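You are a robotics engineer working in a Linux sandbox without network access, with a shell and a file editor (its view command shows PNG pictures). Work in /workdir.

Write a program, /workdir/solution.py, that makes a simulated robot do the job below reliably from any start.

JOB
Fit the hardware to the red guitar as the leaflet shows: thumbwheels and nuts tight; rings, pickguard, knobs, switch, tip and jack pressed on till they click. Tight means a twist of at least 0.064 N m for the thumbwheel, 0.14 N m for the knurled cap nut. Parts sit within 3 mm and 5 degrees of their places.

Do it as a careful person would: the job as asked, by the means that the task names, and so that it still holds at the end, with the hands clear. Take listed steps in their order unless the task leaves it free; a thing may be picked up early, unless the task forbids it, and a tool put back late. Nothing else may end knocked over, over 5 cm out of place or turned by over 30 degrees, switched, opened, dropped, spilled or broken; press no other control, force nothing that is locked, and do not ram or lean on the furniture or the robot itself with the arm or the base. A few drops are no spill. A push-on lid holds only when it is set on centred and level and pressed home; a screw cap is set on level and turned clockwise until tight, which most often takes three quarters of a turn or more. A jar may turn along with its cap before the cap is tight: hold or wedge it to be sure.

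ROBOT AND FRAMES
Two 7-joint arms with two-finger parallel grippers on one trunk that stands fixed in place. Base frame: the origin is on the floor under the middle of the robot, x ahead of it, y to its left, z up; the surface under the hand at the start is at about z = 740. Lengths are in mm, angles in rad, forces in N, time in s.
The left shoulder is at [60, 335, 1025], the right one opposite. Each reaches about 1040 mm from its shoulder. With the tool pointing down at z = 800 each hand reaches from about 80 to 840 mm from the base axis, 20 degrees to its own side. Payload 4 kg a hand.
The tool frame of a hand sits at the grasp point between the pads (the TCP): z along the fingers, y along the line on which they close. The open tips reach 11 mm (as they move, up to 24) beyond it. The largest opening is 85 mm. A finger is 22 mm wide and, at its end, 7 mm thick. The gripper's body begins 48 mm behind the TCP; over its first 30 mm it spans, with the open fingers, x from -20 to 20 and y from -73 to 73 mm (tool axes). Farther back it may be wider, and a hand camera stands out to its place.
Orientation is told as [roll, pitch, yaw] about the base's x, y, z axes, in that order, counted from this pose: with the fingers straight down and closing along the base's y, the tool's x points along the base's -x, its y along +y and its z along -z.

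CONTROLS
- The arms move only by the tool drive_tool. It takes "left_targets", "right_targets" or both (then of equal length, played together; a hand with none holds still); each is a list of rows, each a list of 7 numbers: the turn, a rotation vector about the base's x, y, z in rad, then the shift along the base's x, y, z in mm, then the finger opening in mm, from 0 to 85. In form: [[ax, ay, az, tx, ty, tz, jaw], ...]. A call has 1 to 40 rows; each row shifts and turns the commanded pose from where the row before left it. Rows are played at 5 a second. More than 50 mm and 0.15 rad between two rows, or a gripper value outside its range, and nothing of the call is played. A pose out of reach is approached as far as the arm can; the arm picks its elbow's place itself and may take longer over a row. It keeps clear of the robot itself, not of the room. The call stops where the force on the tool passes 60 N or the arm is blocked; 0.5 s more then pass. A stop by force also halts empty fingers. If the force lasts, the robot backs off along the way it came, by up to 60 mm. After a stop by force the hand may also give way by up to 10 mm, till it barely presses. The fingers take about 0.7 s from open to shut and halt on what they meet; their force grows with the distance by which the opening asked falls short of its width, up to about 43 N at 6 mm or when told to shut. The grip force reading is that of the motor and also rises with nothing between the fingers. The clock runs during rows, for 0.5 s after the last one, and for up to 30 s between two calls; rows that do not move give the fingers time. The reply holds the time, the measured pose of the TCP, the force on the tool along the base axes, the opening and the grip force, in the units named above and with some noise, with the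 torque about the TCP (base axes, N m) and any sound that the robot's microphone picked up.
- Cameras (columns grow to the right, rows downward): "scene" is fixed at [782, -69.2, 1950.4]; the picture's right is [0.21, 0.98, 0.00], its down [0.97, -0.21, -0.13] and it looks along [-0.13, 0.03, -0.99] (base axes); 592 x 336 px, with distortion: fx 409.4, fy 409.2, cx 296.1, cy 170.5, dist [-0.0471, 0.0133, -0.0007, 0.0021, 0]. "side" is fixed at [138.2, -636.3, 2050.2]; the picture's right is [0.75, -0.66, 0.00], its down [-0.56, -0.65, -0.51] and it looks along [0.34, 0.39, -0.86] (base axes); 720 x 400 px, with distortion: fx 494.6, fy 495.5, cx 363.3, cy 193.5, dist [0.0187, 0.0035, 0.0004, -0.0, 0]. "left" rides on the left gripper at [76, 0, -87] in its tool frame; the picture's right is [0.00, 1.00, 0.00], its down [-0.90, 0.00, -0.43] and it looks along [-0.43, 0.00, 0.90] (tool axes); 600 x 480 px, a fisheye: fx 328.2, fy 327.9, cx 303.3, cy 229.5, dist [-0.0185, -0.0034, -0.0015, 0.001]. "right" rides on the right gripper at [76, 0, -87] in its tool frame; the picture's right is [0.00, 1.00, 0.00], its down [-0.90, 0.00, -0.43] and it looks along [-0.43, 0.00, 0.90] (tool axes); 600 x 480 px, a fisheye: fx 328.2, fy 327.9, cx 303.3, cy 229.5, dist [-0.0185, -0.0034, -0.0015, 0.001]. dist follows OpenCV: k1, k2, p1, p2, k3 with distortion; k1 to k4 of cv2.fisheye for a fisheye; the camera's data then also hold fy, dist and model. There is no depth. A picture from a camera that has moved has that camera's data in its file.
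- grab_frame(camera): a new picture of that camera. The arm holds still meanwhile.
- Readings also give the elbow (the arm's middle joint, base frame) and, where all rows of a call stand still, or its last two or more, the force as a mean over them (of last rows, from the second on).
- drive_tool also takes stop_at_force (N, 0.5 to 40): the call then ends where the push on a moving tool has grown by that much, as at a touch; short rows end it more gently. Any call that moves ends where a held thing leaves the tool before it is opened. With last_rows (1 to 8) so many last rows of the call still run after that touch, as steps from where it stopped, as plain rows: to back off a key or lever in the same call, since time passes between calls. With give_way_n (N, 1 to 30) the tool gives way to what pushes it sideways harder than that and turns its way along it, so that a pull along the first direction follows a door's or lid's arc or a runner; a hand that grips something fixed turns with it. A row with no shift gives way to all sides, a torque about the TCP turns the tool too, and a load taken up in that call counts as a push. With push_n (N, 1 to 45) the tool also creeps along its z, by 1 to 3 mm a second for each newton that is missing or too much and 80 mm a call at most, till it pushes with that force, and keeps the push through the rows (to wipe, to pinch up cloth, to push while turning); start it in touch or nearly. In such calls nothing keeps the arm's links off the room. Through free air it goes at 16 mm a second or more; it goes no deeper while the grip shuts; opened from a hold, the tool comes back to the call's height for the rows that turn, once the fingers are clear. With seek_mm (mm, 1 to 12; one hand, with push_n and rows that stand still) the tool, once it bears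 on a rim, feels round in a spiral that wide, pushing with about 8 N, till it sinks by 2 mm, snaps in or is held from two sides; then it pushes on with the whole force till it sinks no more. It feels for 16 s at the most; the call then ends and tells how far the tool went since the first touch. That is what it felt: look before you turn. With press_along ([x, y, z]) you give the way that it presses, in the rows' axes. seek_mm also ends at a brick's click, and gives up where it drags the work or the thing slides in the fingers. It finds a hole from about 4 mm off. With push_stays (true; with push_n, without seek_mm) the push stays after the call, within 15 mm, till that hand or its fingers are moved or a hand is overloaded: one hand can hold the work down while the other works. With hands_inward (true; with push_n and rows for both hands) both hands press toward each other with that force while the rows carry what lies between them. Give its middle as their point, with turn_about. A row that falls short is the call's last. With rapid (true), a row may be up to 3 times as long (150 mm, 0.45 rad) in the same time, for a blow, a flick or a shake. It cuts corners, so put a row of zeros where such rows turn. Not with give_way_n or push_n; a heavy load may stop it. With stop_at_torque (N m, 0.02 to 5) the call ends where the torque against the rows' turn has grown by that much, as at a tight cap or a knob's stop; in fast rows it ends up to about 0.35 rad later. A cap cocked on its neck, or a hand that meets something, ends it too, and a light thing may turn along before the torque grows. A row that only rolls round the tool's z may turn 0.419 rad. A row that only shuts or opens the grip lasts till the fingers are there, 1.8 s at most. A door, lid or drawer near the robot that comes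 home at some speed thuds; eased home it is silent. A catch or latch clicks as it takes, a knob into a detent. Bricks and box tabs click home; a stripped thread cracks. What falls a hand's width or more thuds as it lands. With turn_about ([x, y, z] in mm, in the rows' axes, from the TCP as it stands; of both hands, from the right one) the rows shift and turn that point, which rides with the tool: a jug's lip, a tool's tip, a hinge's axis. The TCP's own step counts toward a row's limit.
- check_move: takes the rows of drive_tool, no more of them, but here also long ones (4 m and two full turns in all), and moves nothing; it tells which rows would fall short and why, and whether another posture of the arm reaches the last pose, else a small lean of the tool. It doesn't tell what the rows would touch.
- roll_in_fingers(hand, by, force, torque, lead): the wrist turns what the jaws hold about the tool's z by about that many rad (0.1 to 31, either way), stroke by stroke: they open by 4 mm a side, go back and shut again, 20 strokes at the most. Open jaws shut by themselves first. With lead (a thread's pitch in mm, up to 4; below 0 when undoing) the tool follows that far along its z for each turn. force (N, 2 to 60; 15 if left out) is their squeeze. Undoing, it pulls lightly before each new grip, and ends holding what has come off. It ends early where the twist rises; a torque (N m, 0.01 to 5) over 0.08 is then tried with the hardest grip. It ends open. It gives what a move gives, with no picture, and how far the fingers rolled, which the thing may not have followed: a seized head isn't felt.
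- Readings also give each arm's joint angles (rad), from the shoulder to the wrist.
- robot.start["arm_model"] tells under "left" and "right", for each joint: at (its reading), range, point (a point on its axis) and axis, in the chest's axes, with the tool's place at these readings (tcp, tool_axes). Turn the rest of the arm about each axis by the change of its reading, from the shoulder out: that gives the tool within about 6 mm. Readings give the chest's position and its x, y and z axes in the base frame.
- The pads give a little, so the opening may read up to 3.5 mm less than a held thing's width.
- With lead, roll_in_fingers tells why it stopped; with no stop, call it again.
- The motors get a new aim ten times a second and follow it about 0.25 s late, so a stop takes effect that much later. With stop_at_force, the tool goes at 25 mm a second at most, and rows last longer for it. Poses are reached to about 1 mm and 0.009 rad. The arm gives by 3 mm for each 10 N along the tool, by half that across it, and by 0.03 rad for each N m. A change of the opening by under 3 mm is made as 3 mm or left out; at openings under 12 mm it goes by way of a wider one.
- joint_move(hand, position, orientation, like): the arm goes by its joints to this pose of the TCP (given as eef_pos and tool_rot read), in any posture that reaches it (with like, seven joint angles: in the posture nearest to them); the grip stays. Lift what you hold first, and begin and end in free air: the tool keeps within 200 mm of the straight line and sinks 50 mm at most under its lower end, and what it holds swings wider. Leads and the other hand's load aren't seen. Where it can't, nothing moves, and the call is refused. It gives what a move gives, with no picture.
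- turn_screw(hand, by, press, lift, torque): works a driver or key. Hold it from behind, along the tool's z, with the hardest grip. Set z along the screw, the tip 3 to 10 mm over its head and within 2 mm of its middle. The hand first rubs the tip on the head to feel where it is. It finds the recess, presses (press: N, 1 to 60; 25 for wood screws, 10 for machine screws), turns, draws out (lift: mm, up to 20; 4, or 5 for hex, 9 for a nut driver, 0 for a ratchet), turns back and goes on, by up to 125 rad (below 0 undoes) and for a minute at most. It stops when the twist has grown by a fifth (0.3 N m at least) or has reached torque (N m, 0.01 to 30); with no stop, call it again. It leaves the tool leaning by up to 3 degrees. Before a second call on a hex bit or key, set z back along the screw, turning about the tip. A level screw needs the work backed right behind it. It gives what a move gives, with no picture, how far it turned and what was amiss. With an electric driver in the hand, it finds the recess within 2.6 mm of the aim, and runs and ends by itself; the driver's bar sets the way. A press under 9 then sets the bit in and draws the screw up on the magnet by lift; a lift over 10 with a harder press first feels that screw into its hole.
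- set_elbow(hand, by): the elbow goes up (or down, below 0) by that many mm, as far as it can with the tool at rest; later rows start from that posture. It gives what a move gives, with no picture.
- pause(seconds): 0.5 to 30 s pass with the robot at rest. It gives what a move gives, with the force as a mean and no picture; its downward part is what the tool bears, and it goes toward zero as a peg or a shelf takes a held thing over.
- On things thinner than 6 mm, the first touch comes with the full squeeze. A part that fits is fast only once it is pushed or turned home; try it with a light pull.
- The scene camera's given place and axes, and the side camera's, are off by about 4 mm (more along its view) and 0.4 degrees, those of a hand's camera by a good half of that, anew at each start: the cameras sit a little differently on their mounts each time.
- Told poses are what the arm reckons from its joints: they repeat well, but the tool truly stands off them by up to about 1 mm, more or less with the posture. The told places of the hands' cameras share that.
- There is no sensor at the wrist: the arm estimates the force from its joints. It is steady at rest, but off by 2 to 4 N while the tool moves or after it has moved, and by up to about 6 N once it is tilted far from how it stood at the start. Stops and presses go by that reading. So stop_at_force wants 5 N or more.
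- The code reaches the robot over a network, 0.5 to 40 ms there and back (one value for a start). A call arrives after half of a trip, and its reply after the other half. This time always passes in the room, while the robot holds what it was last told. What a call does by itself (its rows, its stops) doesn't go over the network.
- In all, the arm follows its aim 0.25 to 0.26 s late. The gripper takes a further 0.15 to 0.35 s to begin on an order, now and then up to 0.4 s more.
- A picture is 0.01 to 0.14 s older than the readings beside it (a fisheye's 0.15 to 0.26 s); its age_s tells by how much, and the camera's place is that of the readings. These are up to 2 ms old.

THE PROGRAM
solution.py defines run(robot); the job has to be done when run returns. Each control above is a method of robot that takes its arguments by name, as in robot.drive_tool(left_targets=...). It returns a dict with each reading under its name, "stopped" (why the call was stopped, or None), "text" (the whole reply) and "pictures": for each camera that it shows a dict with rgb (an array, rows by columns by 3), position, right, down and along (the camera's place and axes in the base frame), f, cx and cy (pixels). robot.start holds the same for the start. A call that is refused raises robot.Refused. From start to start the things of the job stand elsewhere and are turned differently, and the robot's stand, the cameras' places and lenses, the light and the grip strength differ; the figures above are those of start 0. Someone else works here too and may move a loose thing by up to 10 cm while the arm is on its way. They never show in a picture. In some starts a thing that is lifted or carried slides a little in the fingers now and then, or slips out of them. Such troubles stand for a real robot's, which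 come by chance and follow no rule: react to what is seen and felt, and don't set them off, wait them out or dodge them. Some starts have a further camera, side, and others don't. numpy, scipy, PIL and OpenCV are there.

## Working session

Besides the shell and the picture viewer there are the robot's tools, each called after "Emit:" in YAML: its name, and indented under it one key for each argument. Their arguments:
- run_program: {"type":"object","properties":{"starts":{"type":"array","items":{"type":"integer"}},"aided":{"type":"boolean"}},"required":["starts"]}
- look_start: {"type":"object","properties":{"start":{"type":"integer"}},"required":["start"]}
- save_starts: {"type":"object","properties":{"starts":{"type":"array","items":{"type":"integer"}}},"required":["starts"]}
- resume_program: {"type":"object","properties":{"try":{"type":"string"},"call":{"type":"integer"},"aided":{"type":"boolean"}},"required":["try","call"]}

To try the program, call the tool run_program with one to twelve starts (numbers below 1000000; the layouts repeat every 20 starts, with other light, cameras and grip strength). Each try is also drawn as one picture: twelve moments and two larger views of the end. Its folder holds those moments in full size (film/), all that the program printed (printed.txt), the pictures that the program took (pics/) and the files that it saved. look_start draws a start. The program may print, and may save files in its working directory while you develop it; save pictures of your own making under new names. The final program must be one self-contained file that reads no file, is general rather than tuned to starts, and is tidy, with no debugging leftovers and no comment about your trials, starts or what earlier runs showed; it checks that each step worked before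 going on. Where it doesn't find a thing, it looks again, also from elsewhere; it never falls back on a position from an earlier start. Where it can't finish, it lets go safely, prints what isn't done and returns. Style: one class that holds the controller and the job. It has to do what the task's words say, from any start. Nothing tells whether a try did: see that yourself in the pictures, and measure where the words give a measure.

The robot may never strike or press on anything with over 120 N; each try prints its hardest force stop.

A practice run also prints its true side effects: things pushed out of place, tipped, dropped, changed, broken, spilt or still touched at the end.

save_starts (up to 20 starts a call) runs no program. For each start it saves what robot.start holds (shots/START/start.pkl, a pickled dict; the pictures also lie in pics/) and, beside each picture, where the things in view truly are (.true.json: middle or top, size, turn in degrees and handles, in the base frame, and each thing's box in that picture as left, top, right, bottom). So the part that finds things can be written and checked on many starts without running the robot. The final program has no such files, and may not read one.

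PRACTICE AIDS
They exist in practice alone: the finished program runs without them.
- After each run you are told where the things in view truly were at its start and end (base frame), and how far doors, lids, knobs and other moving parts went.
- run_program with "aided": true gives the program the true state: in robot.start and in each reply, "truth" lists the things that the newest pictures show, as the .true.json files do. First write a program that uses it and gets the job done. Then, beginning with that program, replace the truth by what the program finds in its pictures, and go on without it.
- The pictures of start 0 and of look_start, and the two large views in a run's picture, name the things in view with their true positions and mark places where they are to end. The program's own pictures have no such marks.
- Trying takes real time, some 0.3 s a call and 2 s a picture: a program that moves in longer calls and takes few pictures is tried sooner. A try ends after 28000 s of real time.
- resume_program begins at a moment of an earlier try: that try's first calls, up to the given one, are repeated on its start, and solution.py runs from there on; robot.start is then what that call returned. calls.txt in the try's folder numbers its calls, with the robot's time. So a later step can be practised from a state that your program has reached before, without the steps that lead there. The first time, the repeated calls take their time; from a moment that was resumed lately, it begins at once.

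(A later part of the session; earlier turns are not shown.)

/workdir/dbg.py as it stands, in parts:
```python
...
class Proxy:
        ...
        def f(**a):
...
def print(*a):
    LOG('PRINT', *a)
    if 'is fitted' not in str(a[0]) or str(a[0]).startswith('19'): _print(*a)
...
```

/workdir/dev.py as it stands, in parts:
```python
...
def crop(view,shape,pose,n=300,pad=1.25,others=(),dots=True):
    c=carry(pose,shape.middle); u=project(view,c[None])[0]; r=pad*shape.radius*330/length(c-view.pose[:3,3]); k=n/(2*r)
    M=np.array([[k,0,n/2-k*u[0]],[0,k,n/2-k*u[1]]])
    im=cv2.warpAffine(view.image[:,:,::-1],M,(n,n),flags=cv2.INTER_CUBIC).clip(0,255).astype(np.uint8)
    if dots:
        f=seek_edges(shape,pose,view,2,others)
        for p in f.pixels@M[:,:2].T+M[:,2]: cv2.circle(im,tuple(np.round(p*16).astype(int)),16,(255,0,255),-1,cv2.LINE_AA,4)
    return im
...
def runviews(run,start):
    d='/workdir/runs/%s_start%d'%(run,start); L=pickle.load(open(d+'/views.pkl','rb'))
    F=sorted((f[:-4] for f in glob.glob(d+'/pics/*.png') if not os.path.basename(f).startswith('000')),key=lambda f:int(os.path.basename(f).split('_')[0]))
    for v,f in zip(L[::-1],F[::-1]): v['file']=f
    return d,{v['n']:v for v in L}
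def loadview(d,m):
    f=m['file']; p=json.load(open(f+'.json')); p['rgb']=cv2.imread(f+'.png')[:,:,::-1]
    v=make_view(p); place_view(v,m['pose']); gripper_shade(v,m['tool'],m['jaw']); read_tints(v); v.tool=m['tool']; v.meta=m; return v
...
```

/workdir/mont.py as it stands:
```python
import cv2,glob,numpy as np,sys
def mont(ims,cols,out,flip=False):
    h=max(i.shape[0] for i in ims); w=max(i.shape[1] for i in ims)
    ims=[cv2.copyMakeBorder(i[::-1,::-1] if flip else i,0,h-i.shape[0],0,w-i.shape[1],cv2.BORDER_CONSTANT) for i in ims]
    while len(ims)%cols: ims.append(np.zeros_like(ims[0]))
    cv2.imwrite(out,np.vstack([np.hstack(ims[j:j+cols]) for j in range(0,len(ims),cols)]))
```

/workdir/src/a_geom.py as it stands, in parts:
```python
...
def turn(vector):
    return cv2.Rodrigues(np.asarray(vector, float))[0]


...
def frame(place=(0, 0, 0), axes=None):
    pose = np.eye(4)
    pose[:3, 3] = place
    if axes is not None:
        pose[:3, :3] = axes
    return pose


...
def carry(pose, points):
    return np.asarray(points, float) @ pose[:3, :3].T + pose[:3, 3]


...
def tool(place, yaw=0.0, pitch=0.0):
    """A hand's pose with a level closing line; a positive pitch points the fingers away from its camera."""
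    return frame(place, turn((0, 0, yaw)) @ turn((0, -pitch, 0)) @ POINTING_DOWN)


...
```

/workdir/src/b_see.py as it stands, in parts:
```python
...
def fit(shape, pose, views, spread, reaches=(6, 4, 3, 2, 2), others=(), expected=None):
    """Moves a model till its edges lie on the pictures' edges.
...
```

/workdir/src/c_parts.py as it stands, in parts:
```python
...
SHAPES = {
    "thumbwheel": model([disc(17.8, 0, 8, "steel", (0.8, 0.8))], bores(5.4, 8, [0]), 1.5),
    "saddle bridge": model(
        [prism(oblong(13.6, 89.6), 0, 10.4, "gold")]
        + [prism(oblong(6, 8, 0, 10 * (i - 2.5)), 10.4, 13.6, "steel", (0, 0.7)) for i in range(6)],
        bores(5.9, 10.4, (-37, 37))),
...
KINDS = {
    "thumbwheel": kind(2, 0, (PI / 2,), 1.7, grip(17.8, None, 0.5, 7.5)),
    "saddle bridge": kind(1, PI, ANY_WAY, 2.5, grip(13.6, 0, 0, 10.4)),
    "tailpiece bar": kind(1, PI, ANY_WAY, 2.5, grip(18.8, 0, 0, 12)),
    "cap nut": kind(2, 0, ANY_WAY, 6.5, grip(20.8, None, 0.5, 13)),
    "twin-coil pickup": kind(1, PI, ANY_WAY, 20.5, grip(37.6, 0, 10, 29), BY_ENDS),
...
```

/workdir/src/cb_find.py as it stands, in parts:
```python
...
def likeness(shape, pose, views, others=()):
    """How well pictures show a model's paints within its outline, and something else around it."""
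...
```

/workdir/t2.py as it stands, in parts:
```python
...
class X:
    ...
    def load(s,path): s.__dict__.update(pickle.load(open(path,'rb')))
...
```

```bash
cd /workdir && cat src/a_geom.py src/ca_tint.py src/d_arm.py dbg.py dev.py lg.sh q2.py
```

```text
"""Fits the hardware to the red guitar, step by step as its leaflet shows.

Lengths are in mm and angles in rad; poses are 4 x 4 matrices in the base frame.
Every thing is a small model of prisms whose edges are fitted to the hand cameras' pictures.
"""
from functools import lru_cache
from types import SimpleNamespace

import cv2
import numpy as np
from scipy.spatial.transform import Rotation

PI = np.pi
UP = np.array([0.0, 0.0, 1.0])
POINTING_DOWN = np.diag([-1.0, 1.0, -1.0])
SIDE = {"left": 1, "right": -1}


# Poses

def turn(vector):
    return cv2.Rodrigues(np.asarray(vector, float))[0]


def turn_of(matrix):
    return Rotation.from_matrix(matrix[:3, :3]).as_rotvec()


def frame(place=(0, 0, 0), axes=None):
    pose = np.eye(4)
    pose[:3, 3] = place
    if axes is not None:
        pose[:3, :3] = axes
    return pose


def level(x, y, z, yaw=0.0):
    return frame((x, y, z), turn((0, 0, yaw)))


def inverse(pose):
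    return frame(-pose[:3, :3].T @ pose[:3, 3], pose[:3, :3].T)


def carry(pose, points):
    return np.asarray(points, float) @ pose[:3, :3].T + pose[:3, 3]


def shifted(pose, by):
    return frame(pose[:3, 3] + by, pose[:3, :3])


def length(vector):
    return float(np.linalg.norm(vector))


def unit(vectors):
    return vectors / np.maximum(np.linalg.norm(vectors, axis=-1, keepdims=True), 1e-9)


def wrap(angle):
    return (angle + PI) % (2 * PI) - PI


def yaw_of(pose):
    return np.arctan2(pose[1, 0] - pose[0, 1], pose[0, 0] + pose[1, 1])


def tilt_of(pose):
    return float(np.arccos(np.clip(pose[2, 2], -1, 1)))


def tool(place, yaw=0.0, pitch=0.0):
    """A hand's pose with a level closing line; a positive pitch points the fingers away from its camera."""
    return frame(place, turn((0, 0, yaw)) @ turn((0, -pitch, 0)) @ POINTING_DOWN)


def least_turn(start, end):
    """The smallest turn, as a vector, that takes one direction to another."""
    axis = np.cross(start, end)
    return unit(axis) * np.arctan2(length(axis), np.dot(start, end))


# Models

def circle(diameter, x=0.0, y=0.0, corners=24):
    angles = np.arange(corners) * 2 * PI / corners
    return np.c_[x + diameter / 2 * np.cos(angles), y + diameter / 2 * np.sin(angles)]


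def rounded(corners, radii):
    """A convex outline, counterclockwise, with its corners rounded."""
    corners = np.array(corners, float)
    points = []
    for i, radius in enumerate(np.broadcast_to(radii, len(corners))):
        before, after = unit(corners[i] - corners[i - 1]), unit(corners[(i + 1) % len(corners)] - corners[i])
        bend = np.arccos(before @ after)
        centre = corners[i] + unit(after - before) * radius / np.cos(bend / 2)
        steps = 1 if radius == 0 else 3 if radius < 4 else 6
        angles = np.arctan2(-before[0], before[1]) + np.linspace(0, bend, steps)
        points += list(centre + radius * np.c_[np.cos(angles), np.sin(angles)])
    return np.array(points)


def oblong(wide, long, x=0.0, y=0.0, radii=0.0):
    return rounded(np.array([(1, -1), (1, 1), (-1, 1), (-1, -1)]) * (wide / 2, long / 2) + (x, y), radii)


def prism(outline, low, high, paint=None, bevel=(0, 0), hole=None, at=None):
    """A convex solid along z, its low and high edges rounded by bevel, perhaps with a hole through it."""
    at = np.eye(4) if at is None else at
    way = unit(np.roll(outline, -1, 0) - outline)
    sides = np.c_[way[:, 1], -way[:, 0], np.zeros(len(way))]
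    normals = np.vstack([sides, UP, -UP]) @ at[:3, :3].T
    offsets = np.r_[np.sum(sides[:, :2] * outline, 1), high, -low] + normals @ at[:3, 3]
    corners = carry(at, np.vstack([np.c_[outline, np.full(len(outline), z)] for z in (low, high)]))
    middle = (corners.min(0) + corners.max(0)) / 2
    return SimpleNamespace(
        outline=outline, low=low, high=high, paint=paint, bevel=bevel, at=at, sides=sides, normals=normals,
        offsets=offsets, corners=corners, middle=middle, radius=np.linalg.norm(corners - middle, axis=1).max(),
        hole=None if hole is None else prism(hole, low - 1, high + 1, at=at))


def along_outline(outline, spacing):
    """Evenly spread points on an outline, with the number of the side that each lies on."""
    sides = np.roll(outline, -1, 0) - outline
    ends = np.r_[0, np.cumsum(np.linalg.norm(sides, axis=1))]
    count = max(10, round(ends[-1] / spacing))
    way = (np.arange(count) + 0.5) * ends[-1] / count
    side = np.searchsorted(ends, way) - 1
    return outline[side] + sides[side] * ((way - ends[side]) / np.diff(ends)[side])[:, None], side


def edge_points(solid, spacing, outward=1):
    """Rows of place, direction, the two faces' normals, sharpness and bevel for points on a prism's edges."""
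    rows = []
    sides = solid.sides * outward
    points, side = along_outline(solid.outline, spacing)
    for z, face, bevel in zip((solid.low, solid.high), (-UP, UP), solid.bevel):
        rows += [np.r_[p, z, -sides[i, 1], sides[i, 0], 0, sides[i], face, bevel < 2, bevel]
                 for p, i in zip(points, side)]
    low, high = solid.low + solid.bevel[0], solid.high - solid.bevel[1]
    count = round((high - low) / spacing)
    for z in low + (np.arange(count) + 0.5) * (high - low) / max(count, 1):
        rows += [np.r_[p, z, UP, sides[i], sides[i - 1], sides[i] @ sides[i - 1] < 0.3, 0]
                 for i, p in enumerate(solid.outline)]
    return moved_edges(np.array(rows), solid.at)


def moved_edges(rows, pose):
    directions = (rows[:, 3:12].reshape(-1, 3) @ pose[:3, :3].T).reshape(-1, 9)
    return np.c_[carry(pose, rows[:, :3]), directions, rows[:, 12:]]


def model(solids, marks=(), spacing=2.0):
    """Solids and flat marks (outline, height, facing, paint) with points on all their edges."""
    rows = [edge_points(s, spacing) for s in solids] + [edge_points(s.hole, spacing, -1) for s in solids if s.hole]
    skin = np.vstack([s.corners for s in solids] + [edge_points(s, 2 * spacing)[:, :3] for s in solids])
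    for outline, z, facing, _ in marks:
        points, side = along_outline(outline, spacing)
        way = unit(np.roll(outline, -1, 0) - outline)
        rows.append(np.array([np.r_[p, z, way[i], 0, facing * UP, facing * UP, 1, 0]
                              for p, i in zip(points, side)]))
    return bounded(solids, [prism(o, z - 0.1, z + 0.1, paint) for o, z, _, paint in marks if paint],
                   np.vstack(rows), skin)


def bounded(solids, marks, edges, skin):
    middle = (edges[:, :3].min(0) + edges[:, :3].max(0)) / 2
    return SimpleNamespace(solids=solids, marks=marks, edges=edges, skin=skin, middle=middle,
                           radius=np.linalg.norm(skin - middle, axis=1).max())


def joined(placed):
    """One model made of several, each given with its pose."""
    def moved(solid, pose):
        return prism(solid.outline, solid.low, solid.high, solid.paint, solid.bevel,
                     solid.hole and solid.hole.outline, pose @ solid.at)

    return bounded([moved(s, pose) for shape, pose in placed for s in shape.solids], [],
                   np.vstack([moved_edges(shape.edges, pose) for shape, pose in placed]),
                   np.vstack([carry(pose, shape.skin) for shape, pose in placed]))


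def above(shape, z):
    """A model without the edges that are sunk below a height."""
    return bounded(shape.solids, shape.marks, shape.edges[shape.edges[:, 2] > z], shape.skin)


def span(solid, eye, rays):
    """How far along each ray it enters and leaves a convex solid."""
    rate = rays @ solid.normals.T
    far = (solid.offsets - solid.normals @ eye) / np.where(np.abs(rate) < 1e-9, 1e-9, rate)
    return np.where(rate < -1e-9, far, -np.inf).max(1), np.where(rate < -1e-9, np.inf, far).min(1)


def cast(solids, eye, rays):
    """For rays from an eye, the distance to the first solid met and that solid's number (-1 for none)."""
    depth, which = np.full(len(rays), np.inf), np.full(len(rays), -1)
    for number, solid in enumerate(solids):
        to = solid.middle - eye
        near = np.flatnonzero(to @ to - (rays @ to) ** 2 < solid.radius ** 2)
        if len(near):
            enter, leave = span(solid, eye, rays[near])
            if solid.hole:
                first, last = span(solid.hole, eye, rays[near])
                enter = np.where((first <= enter) & (last > enter), last, enter)
            hit = (enter < leave - 0.05) & (enter > 0) & (enter < depth[near])
            depth[near[hit]], which[near[hit]] = enter[hit], number
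    return depth, which


# Colours, as the logarithms of red over green, of blue over green and of green, counted from the table's.
# Each tint is a chain of colours, from shade to glare, with the tolerance around it.

TINTS = {
    "table": ([(0.0, 0.0, -1.1), (0.0, 0.0, 0.22), (0.07, 0.04, 0.36)], (0.04, 0.04, 0.1)),
    "wood": ([(0.4, -0.14, -0.9), (0.37, -0.1, -0.15), (0.33, -0.05, 0.05), (0.3, -0.02, 0.1)], (0.032, 0.05, 0.1)),
    "red": ([(1.2, 0.14, -1.7), (1.45, 0.14, -1.3), (0.9, 0.14, -0.7), (0.55, 0.14, -0.22), (0.42, 0.14, 0.0)],
            (0.06, 0.06, 0.2)),
    "gold": ([(0.55, -0.9, -0.9), (0.38, -0.6, -0.3), (0.2, -0.55, -0.4), (0.33, -0.55, 0.15), (0.22, -0.2, 0.3),
              (0.2, 0.12, 0.4)], (0.08, 0.15, 0.2)),
    "black": ([(0.3, 0.0, -1.6), (0.15, 0.05, -1.4), (0.22, 0.11, -0.9), (0.21, 0.13, -0.45)], (0.08, 0.08, 0.2)),
    "steel": ([(0.21, 0.11, -0.5), (0.21, 0.12, 0.45)], (0.07, 0.07, 0.15)),
    "cream": ([(0.27, -0.09, -0.25), (0.25, -0.05, 0.15), (0.21, 0.12, 0.45), (0.21, 0.1, 0.1)], (0.05, 0.07, 0.12)),
    "mirror": ([(0.05, 0.0, -0.7), (0.22, 0.08, -0.6), (0.21, 0.12, 0.45)], (0.1, 0.1, 0.2)),
    "bore": ([(0.3, 0.0, -1.6), (0.22, 0.1, -0.5), (0.5, -0.8, -1.2), (0.35, -0.5, -0.5)], (0.1, 0.15, 0.2)),
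    "orange": ([(0.75, -0.9, -0.9), (0.58, -0.85, -0.25), (0.54, -0.55, 0.05), (0.3, -0.3, 0.15)], (0.08, 0.17, 0.2)),
}
GLARE = (0.21, 0.12, 0.42)
PAINTS = list(TINTS) + ["thing", "raised"]
TINT_LOW, TINT_STEP, TINT_STEPS = np.array([-0.5, -1.4, -2.2]), np.array([0.0125, 0.02, 0.1]), (170, 100, 32)


def tint_table():
    """For every colour, how well it suits each paint; "thing" is whatever isn't table, board or guitar."""
    colours = TINT_LOW + TINT_STEP * (np.indices(TINT_STEPS).reshape(3, -1).T + 0.5)
    suits = []
    for chain, tolerance in TINTS.values():
        points, chain = colours / tolerance, np.divide(chain, tolerance)
        off = np.inf
        for start, way in zip(chain, np.diff(chain, axis=0)):
            along = np.clip((points - start) @ way / (way @ way), 0, 1)
            off = np.minimum(off, np.sum((points - start - along[:, None] * way) ** 2, 1))
        suits.append(np.exp(-0.5 * off))
    suits = np.array(suits).T
    ground = suits[:, :3] / (suits[:, :3].sum(1) + 0.4 * suits[:, 3:].max(1) + 0.03)[:, None]
    thing = 1 - ground.sum(1, keepdims=True)
    table = np.c_[ground, thing * np.sqrt(suits[:, 3:]), thing, thing[:, 0] + ground[:, 2]]
    return np.round(255 * table).astype(np.uint8).T.reshape(len(PAINTS), -1)


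TINT_TABLE = tint_table()


def read_tints(view):
    """Gives each pixel of a view its place in the table of tints."""
    red, green, blue = np.moveaxis(np.log(view.image + 12), -1, 0)
    colours = np.dstack([red - green, blue - green, green])
    table = (view.clear > 0) & (colours[..., 0] < -0.1) & (colours[..., 1] < 0.02) & (green > 4.3)
    colours -= np.median(colours[table], 0) if table.sum() > 1500 else (-0.2, -0.14, 5.25)
    colours[view.image.min(2) > 232] = GLARE
    steps = np.clip((colours - TINT_LOW) / TINT_STEP, 0, np.subtract(TINT_STEPS, 1)).astype(int)
    view.tints = np.ravel_multi_index(np.moveaxis(steps, -1, 0), TINT_STEPS).astype(np.float32)
    view.tints[view.clear == 0] = 0


def tints_at(view, points):
    """The places in the table of tints of what a view shows at some points; nought where it shows nothing."""
    return sample(view.tints, project(view, points), False).astype(int)


def suit(paint, tints):
    return TINT_TABLE[PAINTS.index(paint)][tints] / np.float32(255)


# The arms

GIVE = 0.3  # mm for each newton of push


def lean_and_spin(pose):
    """A tool's orientation as a lean from pointing down and a spin about its own axis."""
    lean = least_turn(-UP, pose[:3, 2])
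    return lean, yaw_of(turn(-lean) @ pose[:3, :3] @ POINTING_DOWN)


def posture(hand, poses):
    """The shoulder's distance from the wrist, the wrist's bend and its twist that tool poses call for."""
    side, upper, fore, swivel = SIDE[hand], 421.0, 314.0, 0.72
    wrist = poses[..., :3, 3] - 309.5 * poses[..., :3, 2] - (60, 335 * side, 1025)
    x, y, z = np.moveaxis(wrist, -1, 0)
    far = np.linalg.norm(wrist, axis=-1)
    bend = np.arccos(np.clip((far ** 2 - upper ** 2 - fore ** 2) / (2 * upper * fore), -1, 1))
    aside = fore * np.sin(bend) * np.sin(swivel)
    out = np.sqrt(np.maximum(x * x + y * y - aside ** 2, 1))
    polar = np.arctan2(out, z) - np.arctan2(fore * np.sin(bend) * np.cos(swivel), upper + fore * np.cos(bend))
    heading = np.arctan2(y, x) + side * np.arctan2(aside, out)
    elbow = upper * np.stack([np.sin(polar) * np.cos(heading), np.sin(polar) * np.sin(heading), np.cos(polar)], -1)
    x, y, z = np.moveaxis(np.einsum("...i,...ij->...j", unit(wrist - elbow), poses[..., :3, :3]), -1, 0)
    return far, np.arccos(z), (-side * np.arctan2(y, -x)) % (2 * PI)


def strain(hand, poses, rise=0.0):
    """How awkward tool poses are for an arm, also when they are raised by rise; infinite where it can't take them."""
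    worst = 0.0
    for z in {0.0, rise}:
        far, bend, twist = posture(hand, poses + frame((0, 0, z)) - np.eye(4))
        loads = np.abs([(far - 510) / (212 if z else 208), (bend - 1.12) / 0.8, (twist - PI) / (PI - 0.35)])
        worst = np.maximum(worst, np.where(loads.max(0) < 1, 0.4 * np.sum(loads ** 6, 0), np.inf))
    return worst


def way_between(hand, start, end, twist, step):
    """Poses from start to end that spin the tool whichever way its wrist, now at twist, allows."""
    (lean, spin), (last_lean, last_spin) = lean_and_spin(start), lean_and_spin(end)

    def poses(count, by):
        return np.array([frame(start[:3, 3] + t * (end[:3, 3] - start[:3, 3]),
                               turn(lean + t * (last_lean - lean)) @ turn((0, 0, spin + t * by)) @ POINTING_DOWN)
                         for t in np.linspace(0, 1, count + 1)])

    by, far = wrap(last_spin - spin), length(end[:3, 3] - start[:3, 3])
    twists = np.unwrap(posture(hand, poses(8, by))[2])
    reached = twist + twists[-1] - twists[0]
    if abs(reached - PI) > PI + 0.1 and np.hypot(*(end - start)[:2, 3]) + 200 * abs(by) > 25:
        by += np.sign(PI - reached) * 2 * PI * SIDE[hand]
    way = poses(16, by)
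    turned = 16 * max(length(turn_of(b @ inverse(a))) for a, b in zip(way, way[1:]))
    return poses(int(np.ceil(max(far / step, turned / 0.14, 1))), by)


# ---- development wrapper (not part of the final program) ----
import pickle, time, os, json, traceback
cv2.setNumThreads(1)
class Proxy:
    def __init__(s, robot): s.r = robot; s.start = robot.start; s.Refused = robot.Refused; s.n = 0
    def __getattr__(s, k):
        def f(**a):
            try: r = getattr(s.r, k)(**a)
            except s.Refused as e: LOG('REFUSED', k, str(e)[:200]); raise
            s.n += 1
            if (r.get('clock') or 0) > 3000: raise SystemExit
            if r.get('heard'): LOG('   heard', r['heard'])
            if r.get('stopped') and 'as much as was asked' not in r['stopped']: LOG('   stopped', r['stopped'][:200])
            if k == 'roll_in_fingers': LOG('   rolled', r.get('fingers rolled'), r.get('strokes'), 'by', round(a['by'], 1), (inverse(JOB.guitar) @ frame(r[JOB.hand + '_eef_pos']))[:3, 3], r[JOB.hand + '_contact_force'])
            ex = {q: v for q, v in r.items() if not q.startswith(('left', 'right', 'chest', 'stopped', 'fingers r', 'strokes')) and q not in ('text', 'pictures', 'truth', 'clock', 'heard', 'taken') and v is not None}
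            if ex: LOG('   extra', str(ex)[:260])
            return r
        return f
def fmt(x):
    if isinstance(x, (float, np.floating)): return '%.2f' % x
    if isinstance(x, np.ndarray): return '[' + ' '.join('%.1f' % v for v in x.ravel()) + ']'
    return str(x)
def LOG(*a):
    with open('dbg.txt', 'a') as f: f.write('%d %.0f ' % (JOB.robot.n, JOB.state.get('clock') or 0) + ' '.join(map(fmt, a)) + '\n')
def desc(t): return '%s %s y%.0f t%.0f s%.2f' % (t.name, fmt(carry(t.pose, SHAPES[t.name].middle)), np.degrees(yaw_of(t.pose)), np.degrees(tilt_of(t.pose)), t.sure)
_print = print
def print(*a):
    LOG('PRINT', *a)
    if 'is fitted' not in str(a[0]) or str(a[0]).startswith('19'): _print(*a)
class Dbg(GuitarJob):
    views = []
    def look(s):
        v = super().look(); s.views.append(dict(n=s.robot.n, hand=s.hand, pose=v.pose, tool=v.tool, jaw=s.width(), guitar=s.guitar, load=s.load and (s.load.name, s.load.held))); return v
    def snap(s):
        d = {k: v for k, v in vars(s).items() if k not in ('robot', 'state', 'cells', 'table', 'free', 'clutter')}
        pickle.dump(d, open('state%d.pkl' % s.robot.n, 'wb')); pickle.dump(s.views, open('views.pkl', 'wb'))
    def survey(s):
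        if os.path.exists('/workdir/resume.json') and not s.robot.start.get('clock') == 0:
            r = json.load(open('/workdir/resume.json'))
            vars(s).update(pickle.load(open(r['dir'] + '/static.pkl', 'rb'))); vars(s).update(pickle.load(open(r['dir'] + '/state%d.pkl' % r['call'], 'rb'))); s.robot.n = r['call']
            s.skip = len(s.fitted)
        else:
            super().survey(); s.skip = 0
            LOG('guitar', s.guitar[:3, 3], np.degrees(yaw_of(s.guitar)), 'cpu', time.process_time())
            for t in s.loose: LOG('  ', desc(t))
        pickle.dump({k: getattr(s, k) for k in ('cells', 'table', 'free', 'clutter')}, open('static.pkl', 'wb'))
    def install(s, step):
        if s.skip: s.skip -= 1; return
        LOG('== STEP', len(s.fitted) + 1, step.name, 'cpu', time.process_time()); s.snap(); super().install(step)
    def inspect(s, t):
        r = super().inspect(t); LOG(' inspect', desc(t), '->', r and desc(r), r and np.array(r.terms) * 10, r and ['%s t%.0f y%.0f %.2f' % (q.name[:5], np.degrees(tilt_of(q.pose)), np.degrees(yaw_of(q.pose)), q.sure) for q in s.report if q.name != r.name or q.pose[:3, 2] @ r.pose[:3, 2] < .8 or (KINDS[r.name].repeats > 4 and q.pose[:3, 0] @ r.pose[:3, 0] < 0)][:1]); s.report = (); return r
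    def search(s, name, n):
        LOG(' search', name, n, s.last_seen); old = list(s.loose); super().search(name, n)
        for t in s.loose:
            if not any(t is o for o in old): LOG('   new', desc(t))
    def take_hold(s, t, p):
        g = t.pose @ p.grasp; LOG(' pick', p.hand, 'pitch', np.degrees(np.arctan2(-g[2, 0], -g[2, 2])), 'cost', p.cost, 'open', p.opening, 'to', p.spot[:3, 3] if hasattr(p, 'spot') else 'seat')
        super().take_hold(t, p); LOG('   width', s.load.width, 'held', s.load.held[:3, 3])
    def sight_load(s, v):
        r = super().sight_load(v); d = inverse(s.load.gripped); LOG('   load slid', *r, (s.load.held - s.load.gripped)[:3, 3], np.degrees(turn_of(s.load.held @ d))); s.views[-1]['load'] = (s.load.name, s.load.held); return r
    def sight_guitar(s, v, o):
        g = s.guitar; r = super().sight_guitar(v, o); p = carry(inverse(g), o[0][1][:3, 3]); LOG('   guitar', r, carry(s.guitar, p) - carry(g, p)); s.views[-1]['guitar'] = s.guitar; return r
    def push(s, f, **o):
        super().push(f, **o); LOG('   push', f, o or '', s.load and (inverse(s.guitar) @ s.pose() @ s.load.held)[:3, 3], s.state[s.hand + '_contact_force'])
    def confirm(s, step, *a):
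        try: super().confirm(step, *a)
        finally: LOG('   confirm', *getattr(s, 'report', ()))
    def set_down(s, p):
        super().set_down(p); LOG('   set down', desc(s.loose[-1]))
def run(robot):
    global JOB
    JOB = Dbg(Proxy(robot))
    try: JOB.run()
    except SystemExit: _print('CAP')
    except Exception: LOG(traceback.format_exc()); _print(traceback.format_exc()[-600:])
    finally: JOB.snap(); LOG('END cpu', time.process_time())
import pickle,glob,os
for f in sorted(glob.glob('/workdir/src/[a-f]*.py')): exec(compile(open(f).read(),f,'exec'))
from mont import mont
def draw(view,shape,pose,im=None,k=3,col=(255,0,255),others=()):
    if im is None: im=cv2.resize(view.image[:,:,::-1],None,fx=k,fy=k,interpolation=cv2.INTER_CUBIC).clip(0,255).astype(np.uint8)
    idx,pts,_=visible_edges(shape,pose,view,others)
    uv=project(view,pts)
    for u in uv:
        if np.abs(u).max()<2000: cv2.circle(im,tuple(np.round(((u+.5)*k-.5)*16).astype(int)),16 if k>1 else 8,col,-1,cv2.LINE_AA,4)
    return im
def crop(view,shape,pose,n=300,pad=1.25,others=(),dots=True):
    c=carry(pose,shape.middle); u=project(view,c[None])[0]; r=pad*shape.radius*330/length(c-view.pose[:3,3]); k=n/(2*r)
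    M=np.array([[k,0,n/2-k*u[0]],[0,k,n/2-k*u[1]]])
    im=cv2.warpAffine(view.image[:,:,::-1],M,(n,n),flags=cv2.INTER_CUBIC).clip(0,255).astype(np.uint8)
    if dots:
        f=seek_edges(shape,pose,view,2,others)
        for p in f.pixels@M[:,:2].T+M[:,2]: cv2.circle(im,tuple(np.round(p*16).astype(int)),16,(255,0,255),-1,cv2.LINE_AA,4)
    return im
def cornermask(v):
    y,x=np.mgrid[:480,:600]; v.clear[np.hypot(x-v.centre[0],y-v.centre[1])>325]=0; v.clear[:3]=0; v.clear[-3:]=0; v.clear[:,:3]=0; v.clear[:,-3:]=0
def viewof(p):
    v=make_view(p); place_view(v,p['pose']); gripper_shade(v,p["tool"],p["jaw"]); read_tints(v); v.tag=p['tag']; v.cam=p['cam']; return v
def survey(s):
    L,T=pickle.load(open('/workdir/v/survey%d.pkl'%s,'rb')); return [viewof(p) for p in L],T
import json
def runviews(run,start):
    d='/workdir/runs/%s_start%d'%(run,start); L=pickle.load(open(d+'/views.pkl','rb'))
    F=sorted((f[:-4] for f in glob.glob(d+'/pics/*.png') if not os.path.basename(f).startswith('000')),key=lambda f:int(os.path.basename(f).split('_')[0]))
    for v,f in zip(L[::-1],F[::-1]): v['file']=f
    return d,{v['n']:v for v in L}
def loadview(d,m):
    f=m['file']; p=json.load(open(f+'.json')); p['rgb']=cv2.imread(f+'.png')[:,:,::-1]
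    v=make_view(p); place_view(v,m['pose']); gripper_shade(v,m['tool'],m['jaw']); read_tints(v); v.tool=m['tool']; v.meta=m; return v
def loadjob(d,call):
    J=GuitarJob(SimpleNamespace(start={})); vars(J).update(pickle.load(open(d+'/static.pkl','rb'))); vars(J).update(pickle.load(open(d+'/state%d.pkl'%call,'rb'))); return J
#!/bin/bash
# lg.sh run start step [lines]
awk -v s="STEP $3 " 'index($0,"== STEP"){p=index($0,s)>0} p' /workdir/runs/$1_start$2/dbg.txt | cut -c1-${5:-190} | head -${4:-60}
from dev import *
import re,sys
ims=[]
for s in (20,21,22,23,24,25,26,27,28,29,30,34):
    d,V=runviews('022',s); J=loadjob(d,max(int(f.split('state')[-1][:-4]) for f in glob.glob(d+'/state*'))); J.fitted=[]; g=J.ground(); out=[]; seen={}
    for l in open(d+'/dbg.txt'):
        m=re.match(r'(\d+) \d+  inspect .* -> (switch tip|cap nut|control knob) \[(.*?)\] y(-?\d+) t(\d+)',l)
        if not m: continue
        n,name,c,t=int(m[1]),m[2],np.array(m[3].split(),float),int(m[5]); sh=SHAPES[name]
        key=(name,t>45); seen[key]=seen.get(key,0)+1
        if seen[key]>(3 if t>45 else 1): continue
        vs=[loadview(d,V[k]) for k in sorted(k for k in V if k<=n)[-2:]]
        if t>45:
            R=[examine(name,frame(c,turn((0,0,y))@turn((0,np.radians(t),0)))@frame(-sh.middle),vs,J.cells,g) for y in all_round(12)]
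            b=max(R,key=lambda r:r.sure); f=examine(name,frame(c,turn(PI*UP))@frame(-c)@b.pose,vs,J.cells,g)
        else:
            b=examine(name,frame(c)@frame(-sh.middle),vs,J.cells,g); f=examine(name,frame(c,turn((PI,0,0)))@frame(-sh.middle),vs,J.cells,g)
        k=[bore_contrast(name,r.pose,vs) for r in (b,f)]
        out.append('%s t%d %.2f/%.2f c%s/%s'%(name.split()[-1],t,b.sure,f.sure,*['%.2f'%x if x is not None else '-' for x in k]))
    print(s,' | '.join(out))
```

```bash
cd /workdir && ./lg.sh 022 20 19 40; echo; grep -h "load slid" runs/022_start*/dbg.txt | awk '{printf "%s %s\n",$5,$6}' | sort -n | awk '{a[NR]=$0} END{for(i=1;i<=NR;i+=int(NR/25)) print a[i]; print a[NR]}'
```

```text
676 1635 == STEP 19 switch tip cpu 41.04
686 1662  inspect switch tip [705.6 -365.8 753.4] y-157 t89 s0.31 -> switch tip [705.9 -369.4 754.3] y-45 t90 s0.27 [5.3 7.3 7.5 4.7 -7.3] ['switc t90 y-179 0.06']
686 1662  pick right pitch -0.00 cost 0.05 open 26.60 to [662.7 -375.2 754.3]
693 1673    width 11.60 held [-10.5 0.0 18.9]
698 1679    load slid 0.14 0.39 [-0.1 0.0 -0.0] [-0.0 -0.0 -0.0]
701 1685    set down switch tip [667.3 -365.6 754.3] y30 t90 s2.00
710 1697  inspect switch tip [667.3 -365.6 754.3] y30 t90 s2.00 -> switch tip [667.5 -365.7 754.3] y30 t90 s0.27 [6.0 7.3 8.2 2.5 -10.6] ['switc t90 y-114 0.26']
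710 1697  pick right pitch 30.00 cost 2.35 open 26.60 to [487.2 -206.2 740.0]
717 1710    width 11.60 held [-8.2 0.0 28.3]
722 1718    load slid 1.37 0.68 [-0.2 -0.5 1.3] [0.6 3.3 1.1]
725 1724    set down switch tip [488.3 -205.8 750.0] y60 t0 s2.00
732 1738  inspect switch tip [488.3 -205.8 750.0] y60 t0 s2.00 -> switch tip [487.1 -205.0 750.0] y57 t0 s0.33 [6.4 6.0 9.0 -10.0 -11.2] ['switc t178 y25 0.11']
732 1738  pick left pitch -11.46 cost 1.34 open 26.60 to seat
740 1762    width 12.00 held [-1.5 0.0 31.9]
745 1768    load slid 9.83 0.49 [8.6 0.1 4.7] [-0.9 2.0 -0.2]
745 1768 PRINT The switch tip: it has slid in the fingers
749 1773    load slid 0.20 0.43 [0.1 0.1 0.1] [0.0 -0.1 0.0]
752 1779    set down switch tip [643.3 241.8 758.0] y45 t0 s2.00
761 1792  inspect switch tip [643.3 241.8 758.0] y45 t0 s2.00 -> switch tip [644.2 242.5 758.0] y43 t0 s0.32 [5.1 7.2 8.8 -10.0 -6.2] ['switc t179 y-101 0.12']
761 1792  pick left pitch -11.46 cost 1.32 open 26.60 to seat
768 1804    width 12.00 held [-2.3 0.0 32.0]
773 1810    load slid 10.00 0.48 [8.9 -0.1 4.7] [0.6 2.1 0.1]
773 1810 PRINT The switch tip: it has slid in the fingers
777 1814    load slid 0.32 0.39 [0.2 0.1 0.1] [-0.0 -0.5 -0.0]
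780 1819    set down switch tip [658.3 234.8 758.0] y105 t0 s2.00
789 1833  inspect switch tip [658.3 234.8 758.0] y105 t0 s2.00 -> switch tip [658.3 234.3 758.0] y107 t0 s0.32 [5.5 7.0 8.6 -10.0 -6.9] ['switc t178 y-109 0.11']
789 1833  pick left pitch -11.46 cost 1.32 open 26.60 to seat
796 1846    width 12.00 held [-1.1 0.0 32.2]
801 1852    load slid 9.75 0.47 [8.3 0.7 5.1] [0.7 2.8 0.1]
801 1852 PRINT The switch tip: it has slid in the fingers
805 1858    load slid 0.16 0.41 [0.0 0.2 0.0] [-0.0 -0.1 -0.0]
808 1863    set down switch tip [642.6 240.8 758.0] y120 t0 s2.00
817 1876  inspect switch tip [642.6 240.8 758.0] y120 t0 s2.00 -> switch tip [642.5 241.0 758.0] y121 t0 s0.30 [4.8 7.1 8.8 -10.0 -4.0] ['switc t90 y44 0.16']
817 1876  pick left pitch -11.46 cost 1.32 open 26.60 to seat
824 1889    width 12.00 held [-2.1 0.0 32.3]
829 1894    load slid 9.76 0.50 [8.6 -0.4 4.7] [1.1 2.1 0.2]
829 1894 PRINT The switch tip: it has slid in the fingers
833 1900    load slid 0.08 0.41 [0.0 0.1 0.0] [-0.0 -0.1 -0.0]
836 1905    set down switch tip [641.9 240.8 758.0] y135 t0 s2.00
845 1918  inspect switch tip [641.9 240.8 758.0] y135 t0 s2.00 -> switch tip [641.5 240.9 758.0] y133 t0 s0.32 [5.2 7.1 8.8 -10.0 -7.3] ['switc t178 y-155 0.11']

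0.01 0.43
0.10 0.58
0.13 0.57
0.15 0.63
0.17 0.73
0.19 0.71
0.21 0.73
0.23 0.47
0.25 0.57
0.27 0.69
0.30 0.38
0.32 0.51
0.35 0.56
0.37 0.59
0.38 0.79
0.41 0.65
0.44 0.66
0.49 0.56
0.53 0.44
0.58 0.51
0.65 0.54
0.77 0.60
0.89 0.76
1.08 0.41
8.04 0.41
10.04 0.46
10.44 0.49
```

```bash
cd /workdir && cat > r1.py <<'E'
from dev import *
import re,sys
# all held-part sightings of a run: nominal share, likeness, alternatives
rows=[]
for s in map(int,sys.argv[2:]):
    d,V=runviews(sys.argv[1],s)
    for l in open(d+'/dbg.txt'):
        m=re.match(r'(\d+) \d+ +load slid (\S+) (\S+)',l)
        if m:
            n=int(m[1]); name=V[n]['load'][0]
            if float(m[2])>1.3 or float(m[3])<0.4: print(s,n,name,l.strip()[:120])
E
python r1.py 022 20 21 22 23 24 25 26 27 28 29 30 34 | awk '{k=$1$3$4; c[k]++; if(c[k]<=3) print}' | head -70
```

```text
20 238 cap nut 238 730    load slid 1.75 0.52 [-1.0 -0.3 1.4] [0.7 -2.2 0.3]
20 698 switch tip 698 1679    load slid 0.14 0.39 [-0.1 0.0 -0.0] [-0.0 -0.0 -0.0]
20 722 switch tip 722 1718    load slid 1.37 0.68 [-0.2 -0.5 1.3] [0.6 3.3 1.1]
20 745 switch tip 745 1768    load slid 9.83 0.49 [8.6 0.1 4.7] [-0.9 2.0 -0.2]
21 335 twin-coil pickup 335 1108    load slid 4.70 0.65 [1.5 -0.0 4.5] [-0.1 -2.2 0.1]
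21 438 pickguard 438 1266    load slid 3.31 0.59 [0.2 -2.1 -2.6] [11.8 -0.1 -0.4]
22 190 tailpiece bar 190 503    load slid 8.78 0.54 [5.1 -0.7 6.2] [3.2 -5.2 1.7]
22 769 switch tip 769 1808    load slid 0.36 0.32 [0.3 0.1 0.0] [-0.0 0.2 0.0]
23 781 switch tip 781 1748    load slid 1.89 0.50 [-1.3 0.4 -0.6] [-1.4 3.0 -1.4]
23 807 switch tip 807 1797    load slid 8.84 0.41 [7.6 -0.8 4.4] [0.8 0.8 -0.0]
23 811 switch tip 811 1802    load slid 1.66 0.65 [-1.5 -0.0 0.8] [-0.1 -4.3 -0.1]
24 464 pickguard 464 1284    load slid 2.35 0.63 [0.3 -2.2 0.7] [10.5 -0.5 0.8]
24 801 switch tip 801 1844    load slid 0.15 0.38 [-0.1 -0.1 -0.0] [0.0 -0.1 0.0]
25 714 switch tip 714 1774    load slid 0.99 0.35 [0.9 -0.1 0.2] [-0.0 -0.1 0.0]
25 716 switch tip 716 1775    load slid 0.14 0.39 [-0.1 0.1 0.0] [-0.0 -0.1 -0.0]
26 692 switch tip 692 1623    load slid 6.71 0.43 [5.8 -0.4 3.4] [0.2 1.0 0.0]
26 720 switch tip 720 1664    load slid 0.76 0.38 [0.4 -0.6 0.1] [0.0 -0.2 -0.0]
26 722 switch tip 722 1666    load slid 7.12 0.51 [6.1 -0.2 3.7] [-0.7 0.9 -0.0]
27 155 saddle bridge 155 464    load slid 0.30 0.38 [0.1 0.1 0.2] [0.0 -0.3 0.2]
27 322 covered pickup 322 1089    load slid 1.34 0.56 [-0.2 1.3 0.2] [-5.3 0.5 0.5]
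27 850 switch tip 850 1946    load slid 0.23 0.37 [-0.1 -0.2 -0.0] [0.1 -0.1 -0.0]
28 612 switch tip 612 1515    load slid 2.33 0.52 [-0.2 1.7 1.5] [-0.9 2.0 0.7]
29 611 switch 611 1516    load slid 0.56 0.35 [0.1 -0.1 -0.5] [-0.8 -1.3 -1.1]
29 674 switch 674 1637    load slid 1.51 0.56 [1.2 -0.2 0.6] [0.7 -0.6 0.2]
29 750 switch tip 750 1764    load slid 9.81 0.54 [8.8 -0.8 4.2] [0.3 3.0 0.1]
30 687 switch tip 687 1676    load slid 1.47 0.45 [0.2 -0.6 1.3] [-0.8 2.7 -1.4]
30 715 switch tip 715 1726    load slid 8.04 0.41 [6.8 0.0 4.4] [0.2 2.1 0.0]
34 731 switch tip 731 1716    load slid 10.42 0.55 [8.8 -0.3 5.6] [0.7 1.3 0.1]
34 735 switch tip 735 1720    load slid 0.12 0.38 [0.1 0.1 0.0] [-0.0 -0.1 -0.0]
34 759 switch tip 759 1757    load slid 9.96 0.56 [8.7 -0.8 4.8] [1.4 2.2 0.3]
```

```bash
cd /workdir && cat > r2.py <<'E'
from dev import *
ims=[]
for s,n in ((20,745),(34,731),(26,692),(25,714),(21,335),(22,190),(21,438),(20,238),(28,612),(22,769),(27,155),(29,611)):
    d,V=runviews('022',s); m=V[n]; v=loadview(d,m); name,held=m['load']
    prev=None
    im=crop(v,SHAPES[name],v.tool@held,n=330,pad=2.2 if SHAPES[name].radius<30 else 1.1)
    cv2.putText(im,'%d/%d'%(s,n),(5,20),0,.6,(0,255,0),2); ims.append(im)
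cv2.imwrite('/tmp/a.png',np.vstack([np.hstack(ims[i:i+4]) for i in (0,4,8)]))
E
python r2.py
```

```text
(no output)
```

View /tmp/a.png

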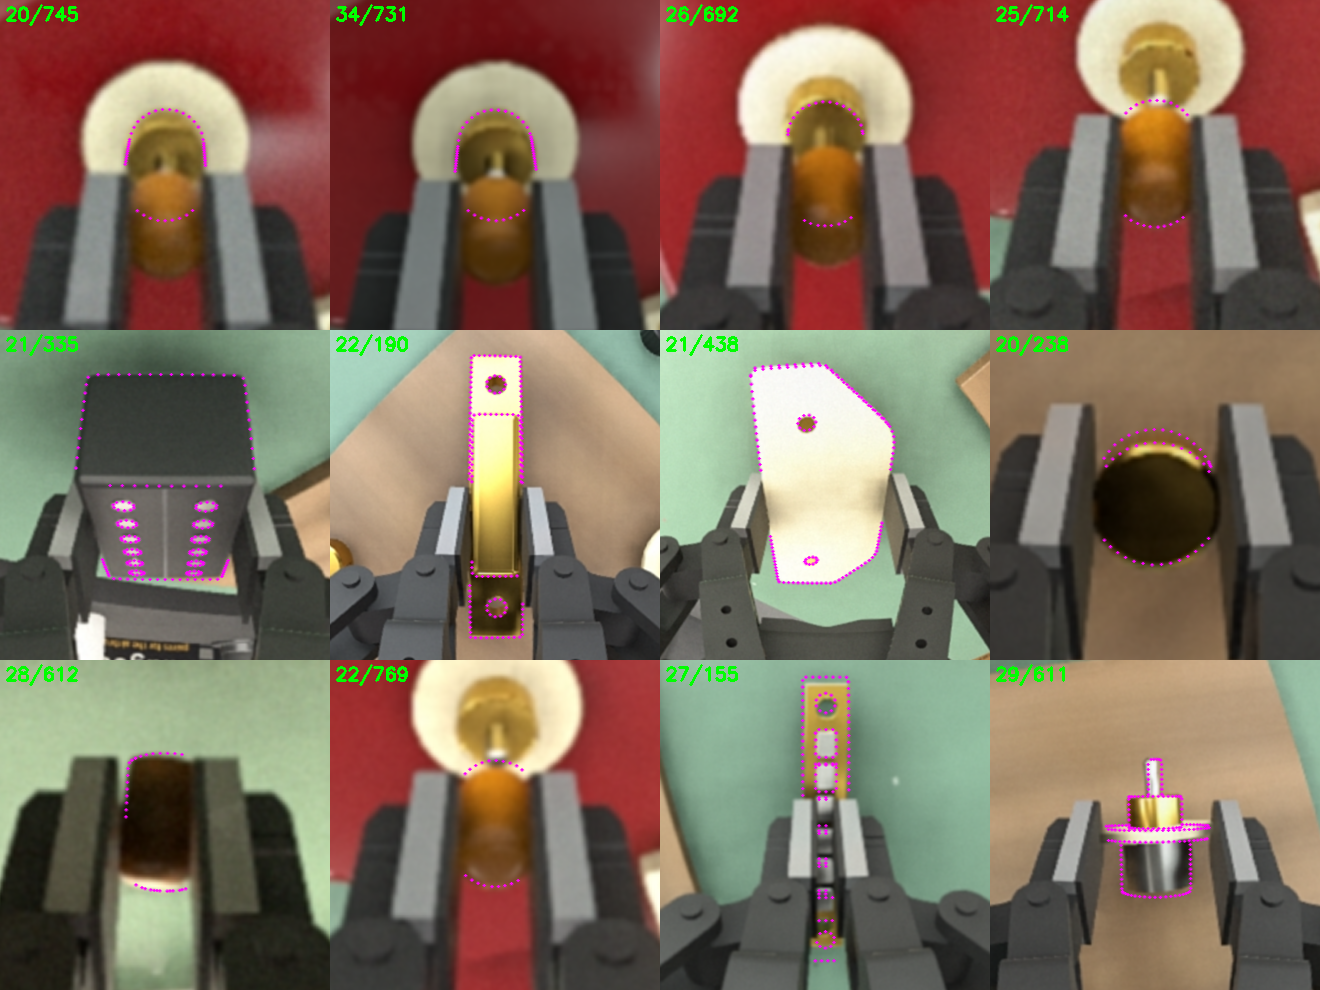

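```bash
cd /workdir && cat > r3.py <<'E'
from dev import *
import re,sys
cv2.setNumThreads(1)
S=[]
for s in map(int,sys.argv[2:]):
    d,V=runviews(sys.argv[1],s); L=open(d+'/dbg.txt').read().split('\n'); cnt={}
    for i,l in enumerate(L):
        m=re.match(r'(\d+) \d+ +load slid (\S+) (\S+) \[(.*?)\] \[(.*?)\]',l)
        if not m: continue
        n=int(m[1]); name,held=V[n]['load']; dt=np.array(m[4].split(),float); dr=np.radians(np.array(m[5].split(),float))
        fitting='guitar' in L[i+1] or 'PRINT' in L[i+1]
        cnt[name,fitting]=cnt.get((name,fitting),0)+1
        if cnt[name,fitting]>(3 if name=='switch tip' else 1): continue
        g=frame(held[:3,3]-dt,turn(-dr)@held[:3,:3])
        true=g if (name=='switch tip' and float(m[2])>5) else held
        S.append(dict(s=s,n=n,name=name,fitting=fitting,gripped=g,true=true,meta=V[n],d=d))
pickle.dump(S,open('v/loads.pkl','wb')); print(len(S))
E
python r3.py 022 20 21 22 23 24 25 26 27 28 29 30 34
cat > r4.py <<'E'
from dev import *
import sys
cv2.setNumThreads(1)
S=pickle.load(open('v/loads.pkl','rb')); k=int(sys.argv[1]); out=[]
for q in S[k::2]:
    v=loadview(q['d'],q['meta']); sh=SHAPES[q['name']]; rnd=KINDS[q['name']].grips[0].across is None
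    for off in ((0,0,0),(0,0,-5),(-4,0,-4),(4,0,0)):
        G=q['gripped'] if off==(0,0,0) else frame(off)@q['true']
        g=v.tool@G; sp=(0.03,0.03,0.001 if rnd else 0.03,1,1,0.5)
        C=[fit(sh,g,[v],sp,(5,4,3,2,2),expected=g)]
        for x in (-8,-4,4,8): C.append(fit(sh,v.tool@frame((0.8*x,0,0.6*x))@G,[v],(0.1,0.1,sp[2],3,3,3),(6,4,3,2,2)))
        ends=np.vstack([(0,0,0),sh.middle])
        rows=[(s,*likeness(sh,p,[v]),np.linalg.norm(carry(p,ends)-carry(g,ends),axis=1).max(),np.linalg.norm(carry(p,ends)-carry(v.tool@q['true'],ends),axis=1).max()) for p,s in C]
        out.append((q['s'],q['n'],q['name'],q['fitting'],off,np.array(rows)))
pickle.dump(out,open('v/loadres%d.pkl'%k,'wb'))
E
time (python r4.py 0 & python r4.py 1; wait)
```

```text
250
real	0m29.111s
user	0m55.713s
sys	0m0.651s
```

```bash
cd /workdir && cat > r5.py <<'E'
import pickle,numpy as np
R=pickle.load(open('v/loadres0.pkl','rb'))+pickle.load(open('v/loadres1.pkl','rb'))
def ev(f,k,label,show=False):
    fp=[];fn=[];bad=[]
    for s,n,name,fitting,off,r in R:
        sc=f(r); sc[1:]/=k; b=r[sc.argmax()]
        if off==(0,0,0):
            if b[4]>2: fp.append((s,n,name[:10],fitting))
        else:
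            if b[3]<2 and b[0]>0.2: fn.append((s,n,name[:10],off,round(b[4],1)))
            if b[4]>2.5: bad.append((s,n,name[:10],off,round(b[4],1)))
    print(label,k,'false',len(fp),'missed',len(fn),'badpose',len(bad),'of',len(R)//4*3)
    if show:
        print(fp); import collections; print(collections.Counter((a[2],a[3]) for a in fn))
for k in (1.1,1.25,1.5):
    ev(lambda r:r[:,0].copy(),k,'share')
    ev(lambda r:r[:,0]*r[:,1],k,'share*in')
    ev(lambda r:r[:,0]*r[:,1]*r[:,2],k,'share*in*out')
    ev(lambda r:r[:,0]*(r[:,1]+.1)*(r[:,2]+.2),k,'share*in*(out+.2)')
    ev(lambda r:r[:,0]*(r[:,1]+.1)**2*(r[:,2]+.2),k,'share*in2*(out+.2)')
ev(lambda r:r[:,0]*(r[:,1]+.1)*(r[:,2]+.2),1.25,'x',True)
for s,n,name,fitting,off,r in R:
    if name=='switch tip' and off==(0,0,0) and (s,n) in ((20,745),(34,731),(26,692),(29,750)): print(s,n,np.round(r,2).tolist())
E
python r5.py
```

```text
share 1.1 false 16 missed 11 badpose 133 of 750
share*in 1.1 false 29 missed 10 badpose 144 of 750
share*in*out 1.1 false 9 missed 15 badpose 139 of 750
share*in*(out+.2) 1.1 false 4 missed 14 badpose 126 of 750
share*in2*(out+.2) 1.1 false 6 missed 12 badpose 132 of 750
share 1.25 false 14 missed 33 badpose 148 of 750
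share*in 1.25 false 23 missed 31 badpose 156 of 750
share*in*out 1.25 false 5 missed 31 badpose 150 of 750
share*in*(out+.2) 1.25 false 2 missed 30 badpose 137 of 750
share*in2*(out+.2) 1.25 false 4 missed 32 badpose 143 of 750
share 1.5 false 6 missed 123 badpose 225 of 750
share*in 1.5 false 12 missed 89 badpose 206 of 750
share*in*out 1.5 false 2 missed 109 badpose 210 of 750
share*in*(out+.2) 1.5 false 2 missed 107 badpose 198 of 750
share*in2*(out+.2) 1.5 false 2 missed 93 badpose 195 of 750
x 1.25 false 2 missed 30 badpose 137 of 750
[(23, 494, 'pickguard', False), (30, 423, 'pickguard', False)]
Counter({('saddle bri', (0, 0, -5)): 12, ('tailpiece ', (0, 0, -5)): 5, ('saddle bri', (4, 0, 0)): 4, ('control pl', (0, 0, -5)): 3, ('switch tip', (0, 0, -5)): 2, ('cap nut', (-4, 0, -4)): 1, ('twin-coil ', (0, 0, -5)): 1, ('tailpiece ', (-4, 0, -4)): 1, ('tailpiece ', (4, 0, 0)): 1})
26 692 [[0.37, 0.32, 0.46, 0.71, 0.71], [0.14, 0.1, 0.51, 10.06, 10.06], [0.08, 0.23, 0.49, 3.88, 3.88], [0.57, 0.33, 0.02, 6.74, 6.74], [0.42, 0.35, 0.05, 8.33, 8.33]]
34 731 [[0.4, 0.61, 0.45, 0.09, 0.09], [0.14, 0.3, 0.51, 7.87, 7.87], [0.55, 0.64, 0.47, 1.09, 1.09], [0.24, 0.64, 0.07, 3.82, 3.82], [0.68, 0.56, 0.21, 10.44, 10.44]]
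20 745 [[0.48, 0.53, 0.46, 0.26, 0.26], [0.08, 0.22, 0.5, 8.2, 8.2], [0.17, 0.38, 0.44, 4.66, 4.66], [0.2, 0.51, 0.03, 5.61, 5.61], [0.6, 0.52, 0.16, 9.82, 9.82]]
29 750 [[0.53, 0.59, 0.45, 0.37, 0.37], [0.22, 0.28, 0.49, 7.06, 7.06], [0.08, 0.41, 0.47, 4.65, 4.65], [0.49, 0.63, 0.08, 8.03, 8.03], [0.68, 0.66, 0.07, 9.79, 9.79]]
```

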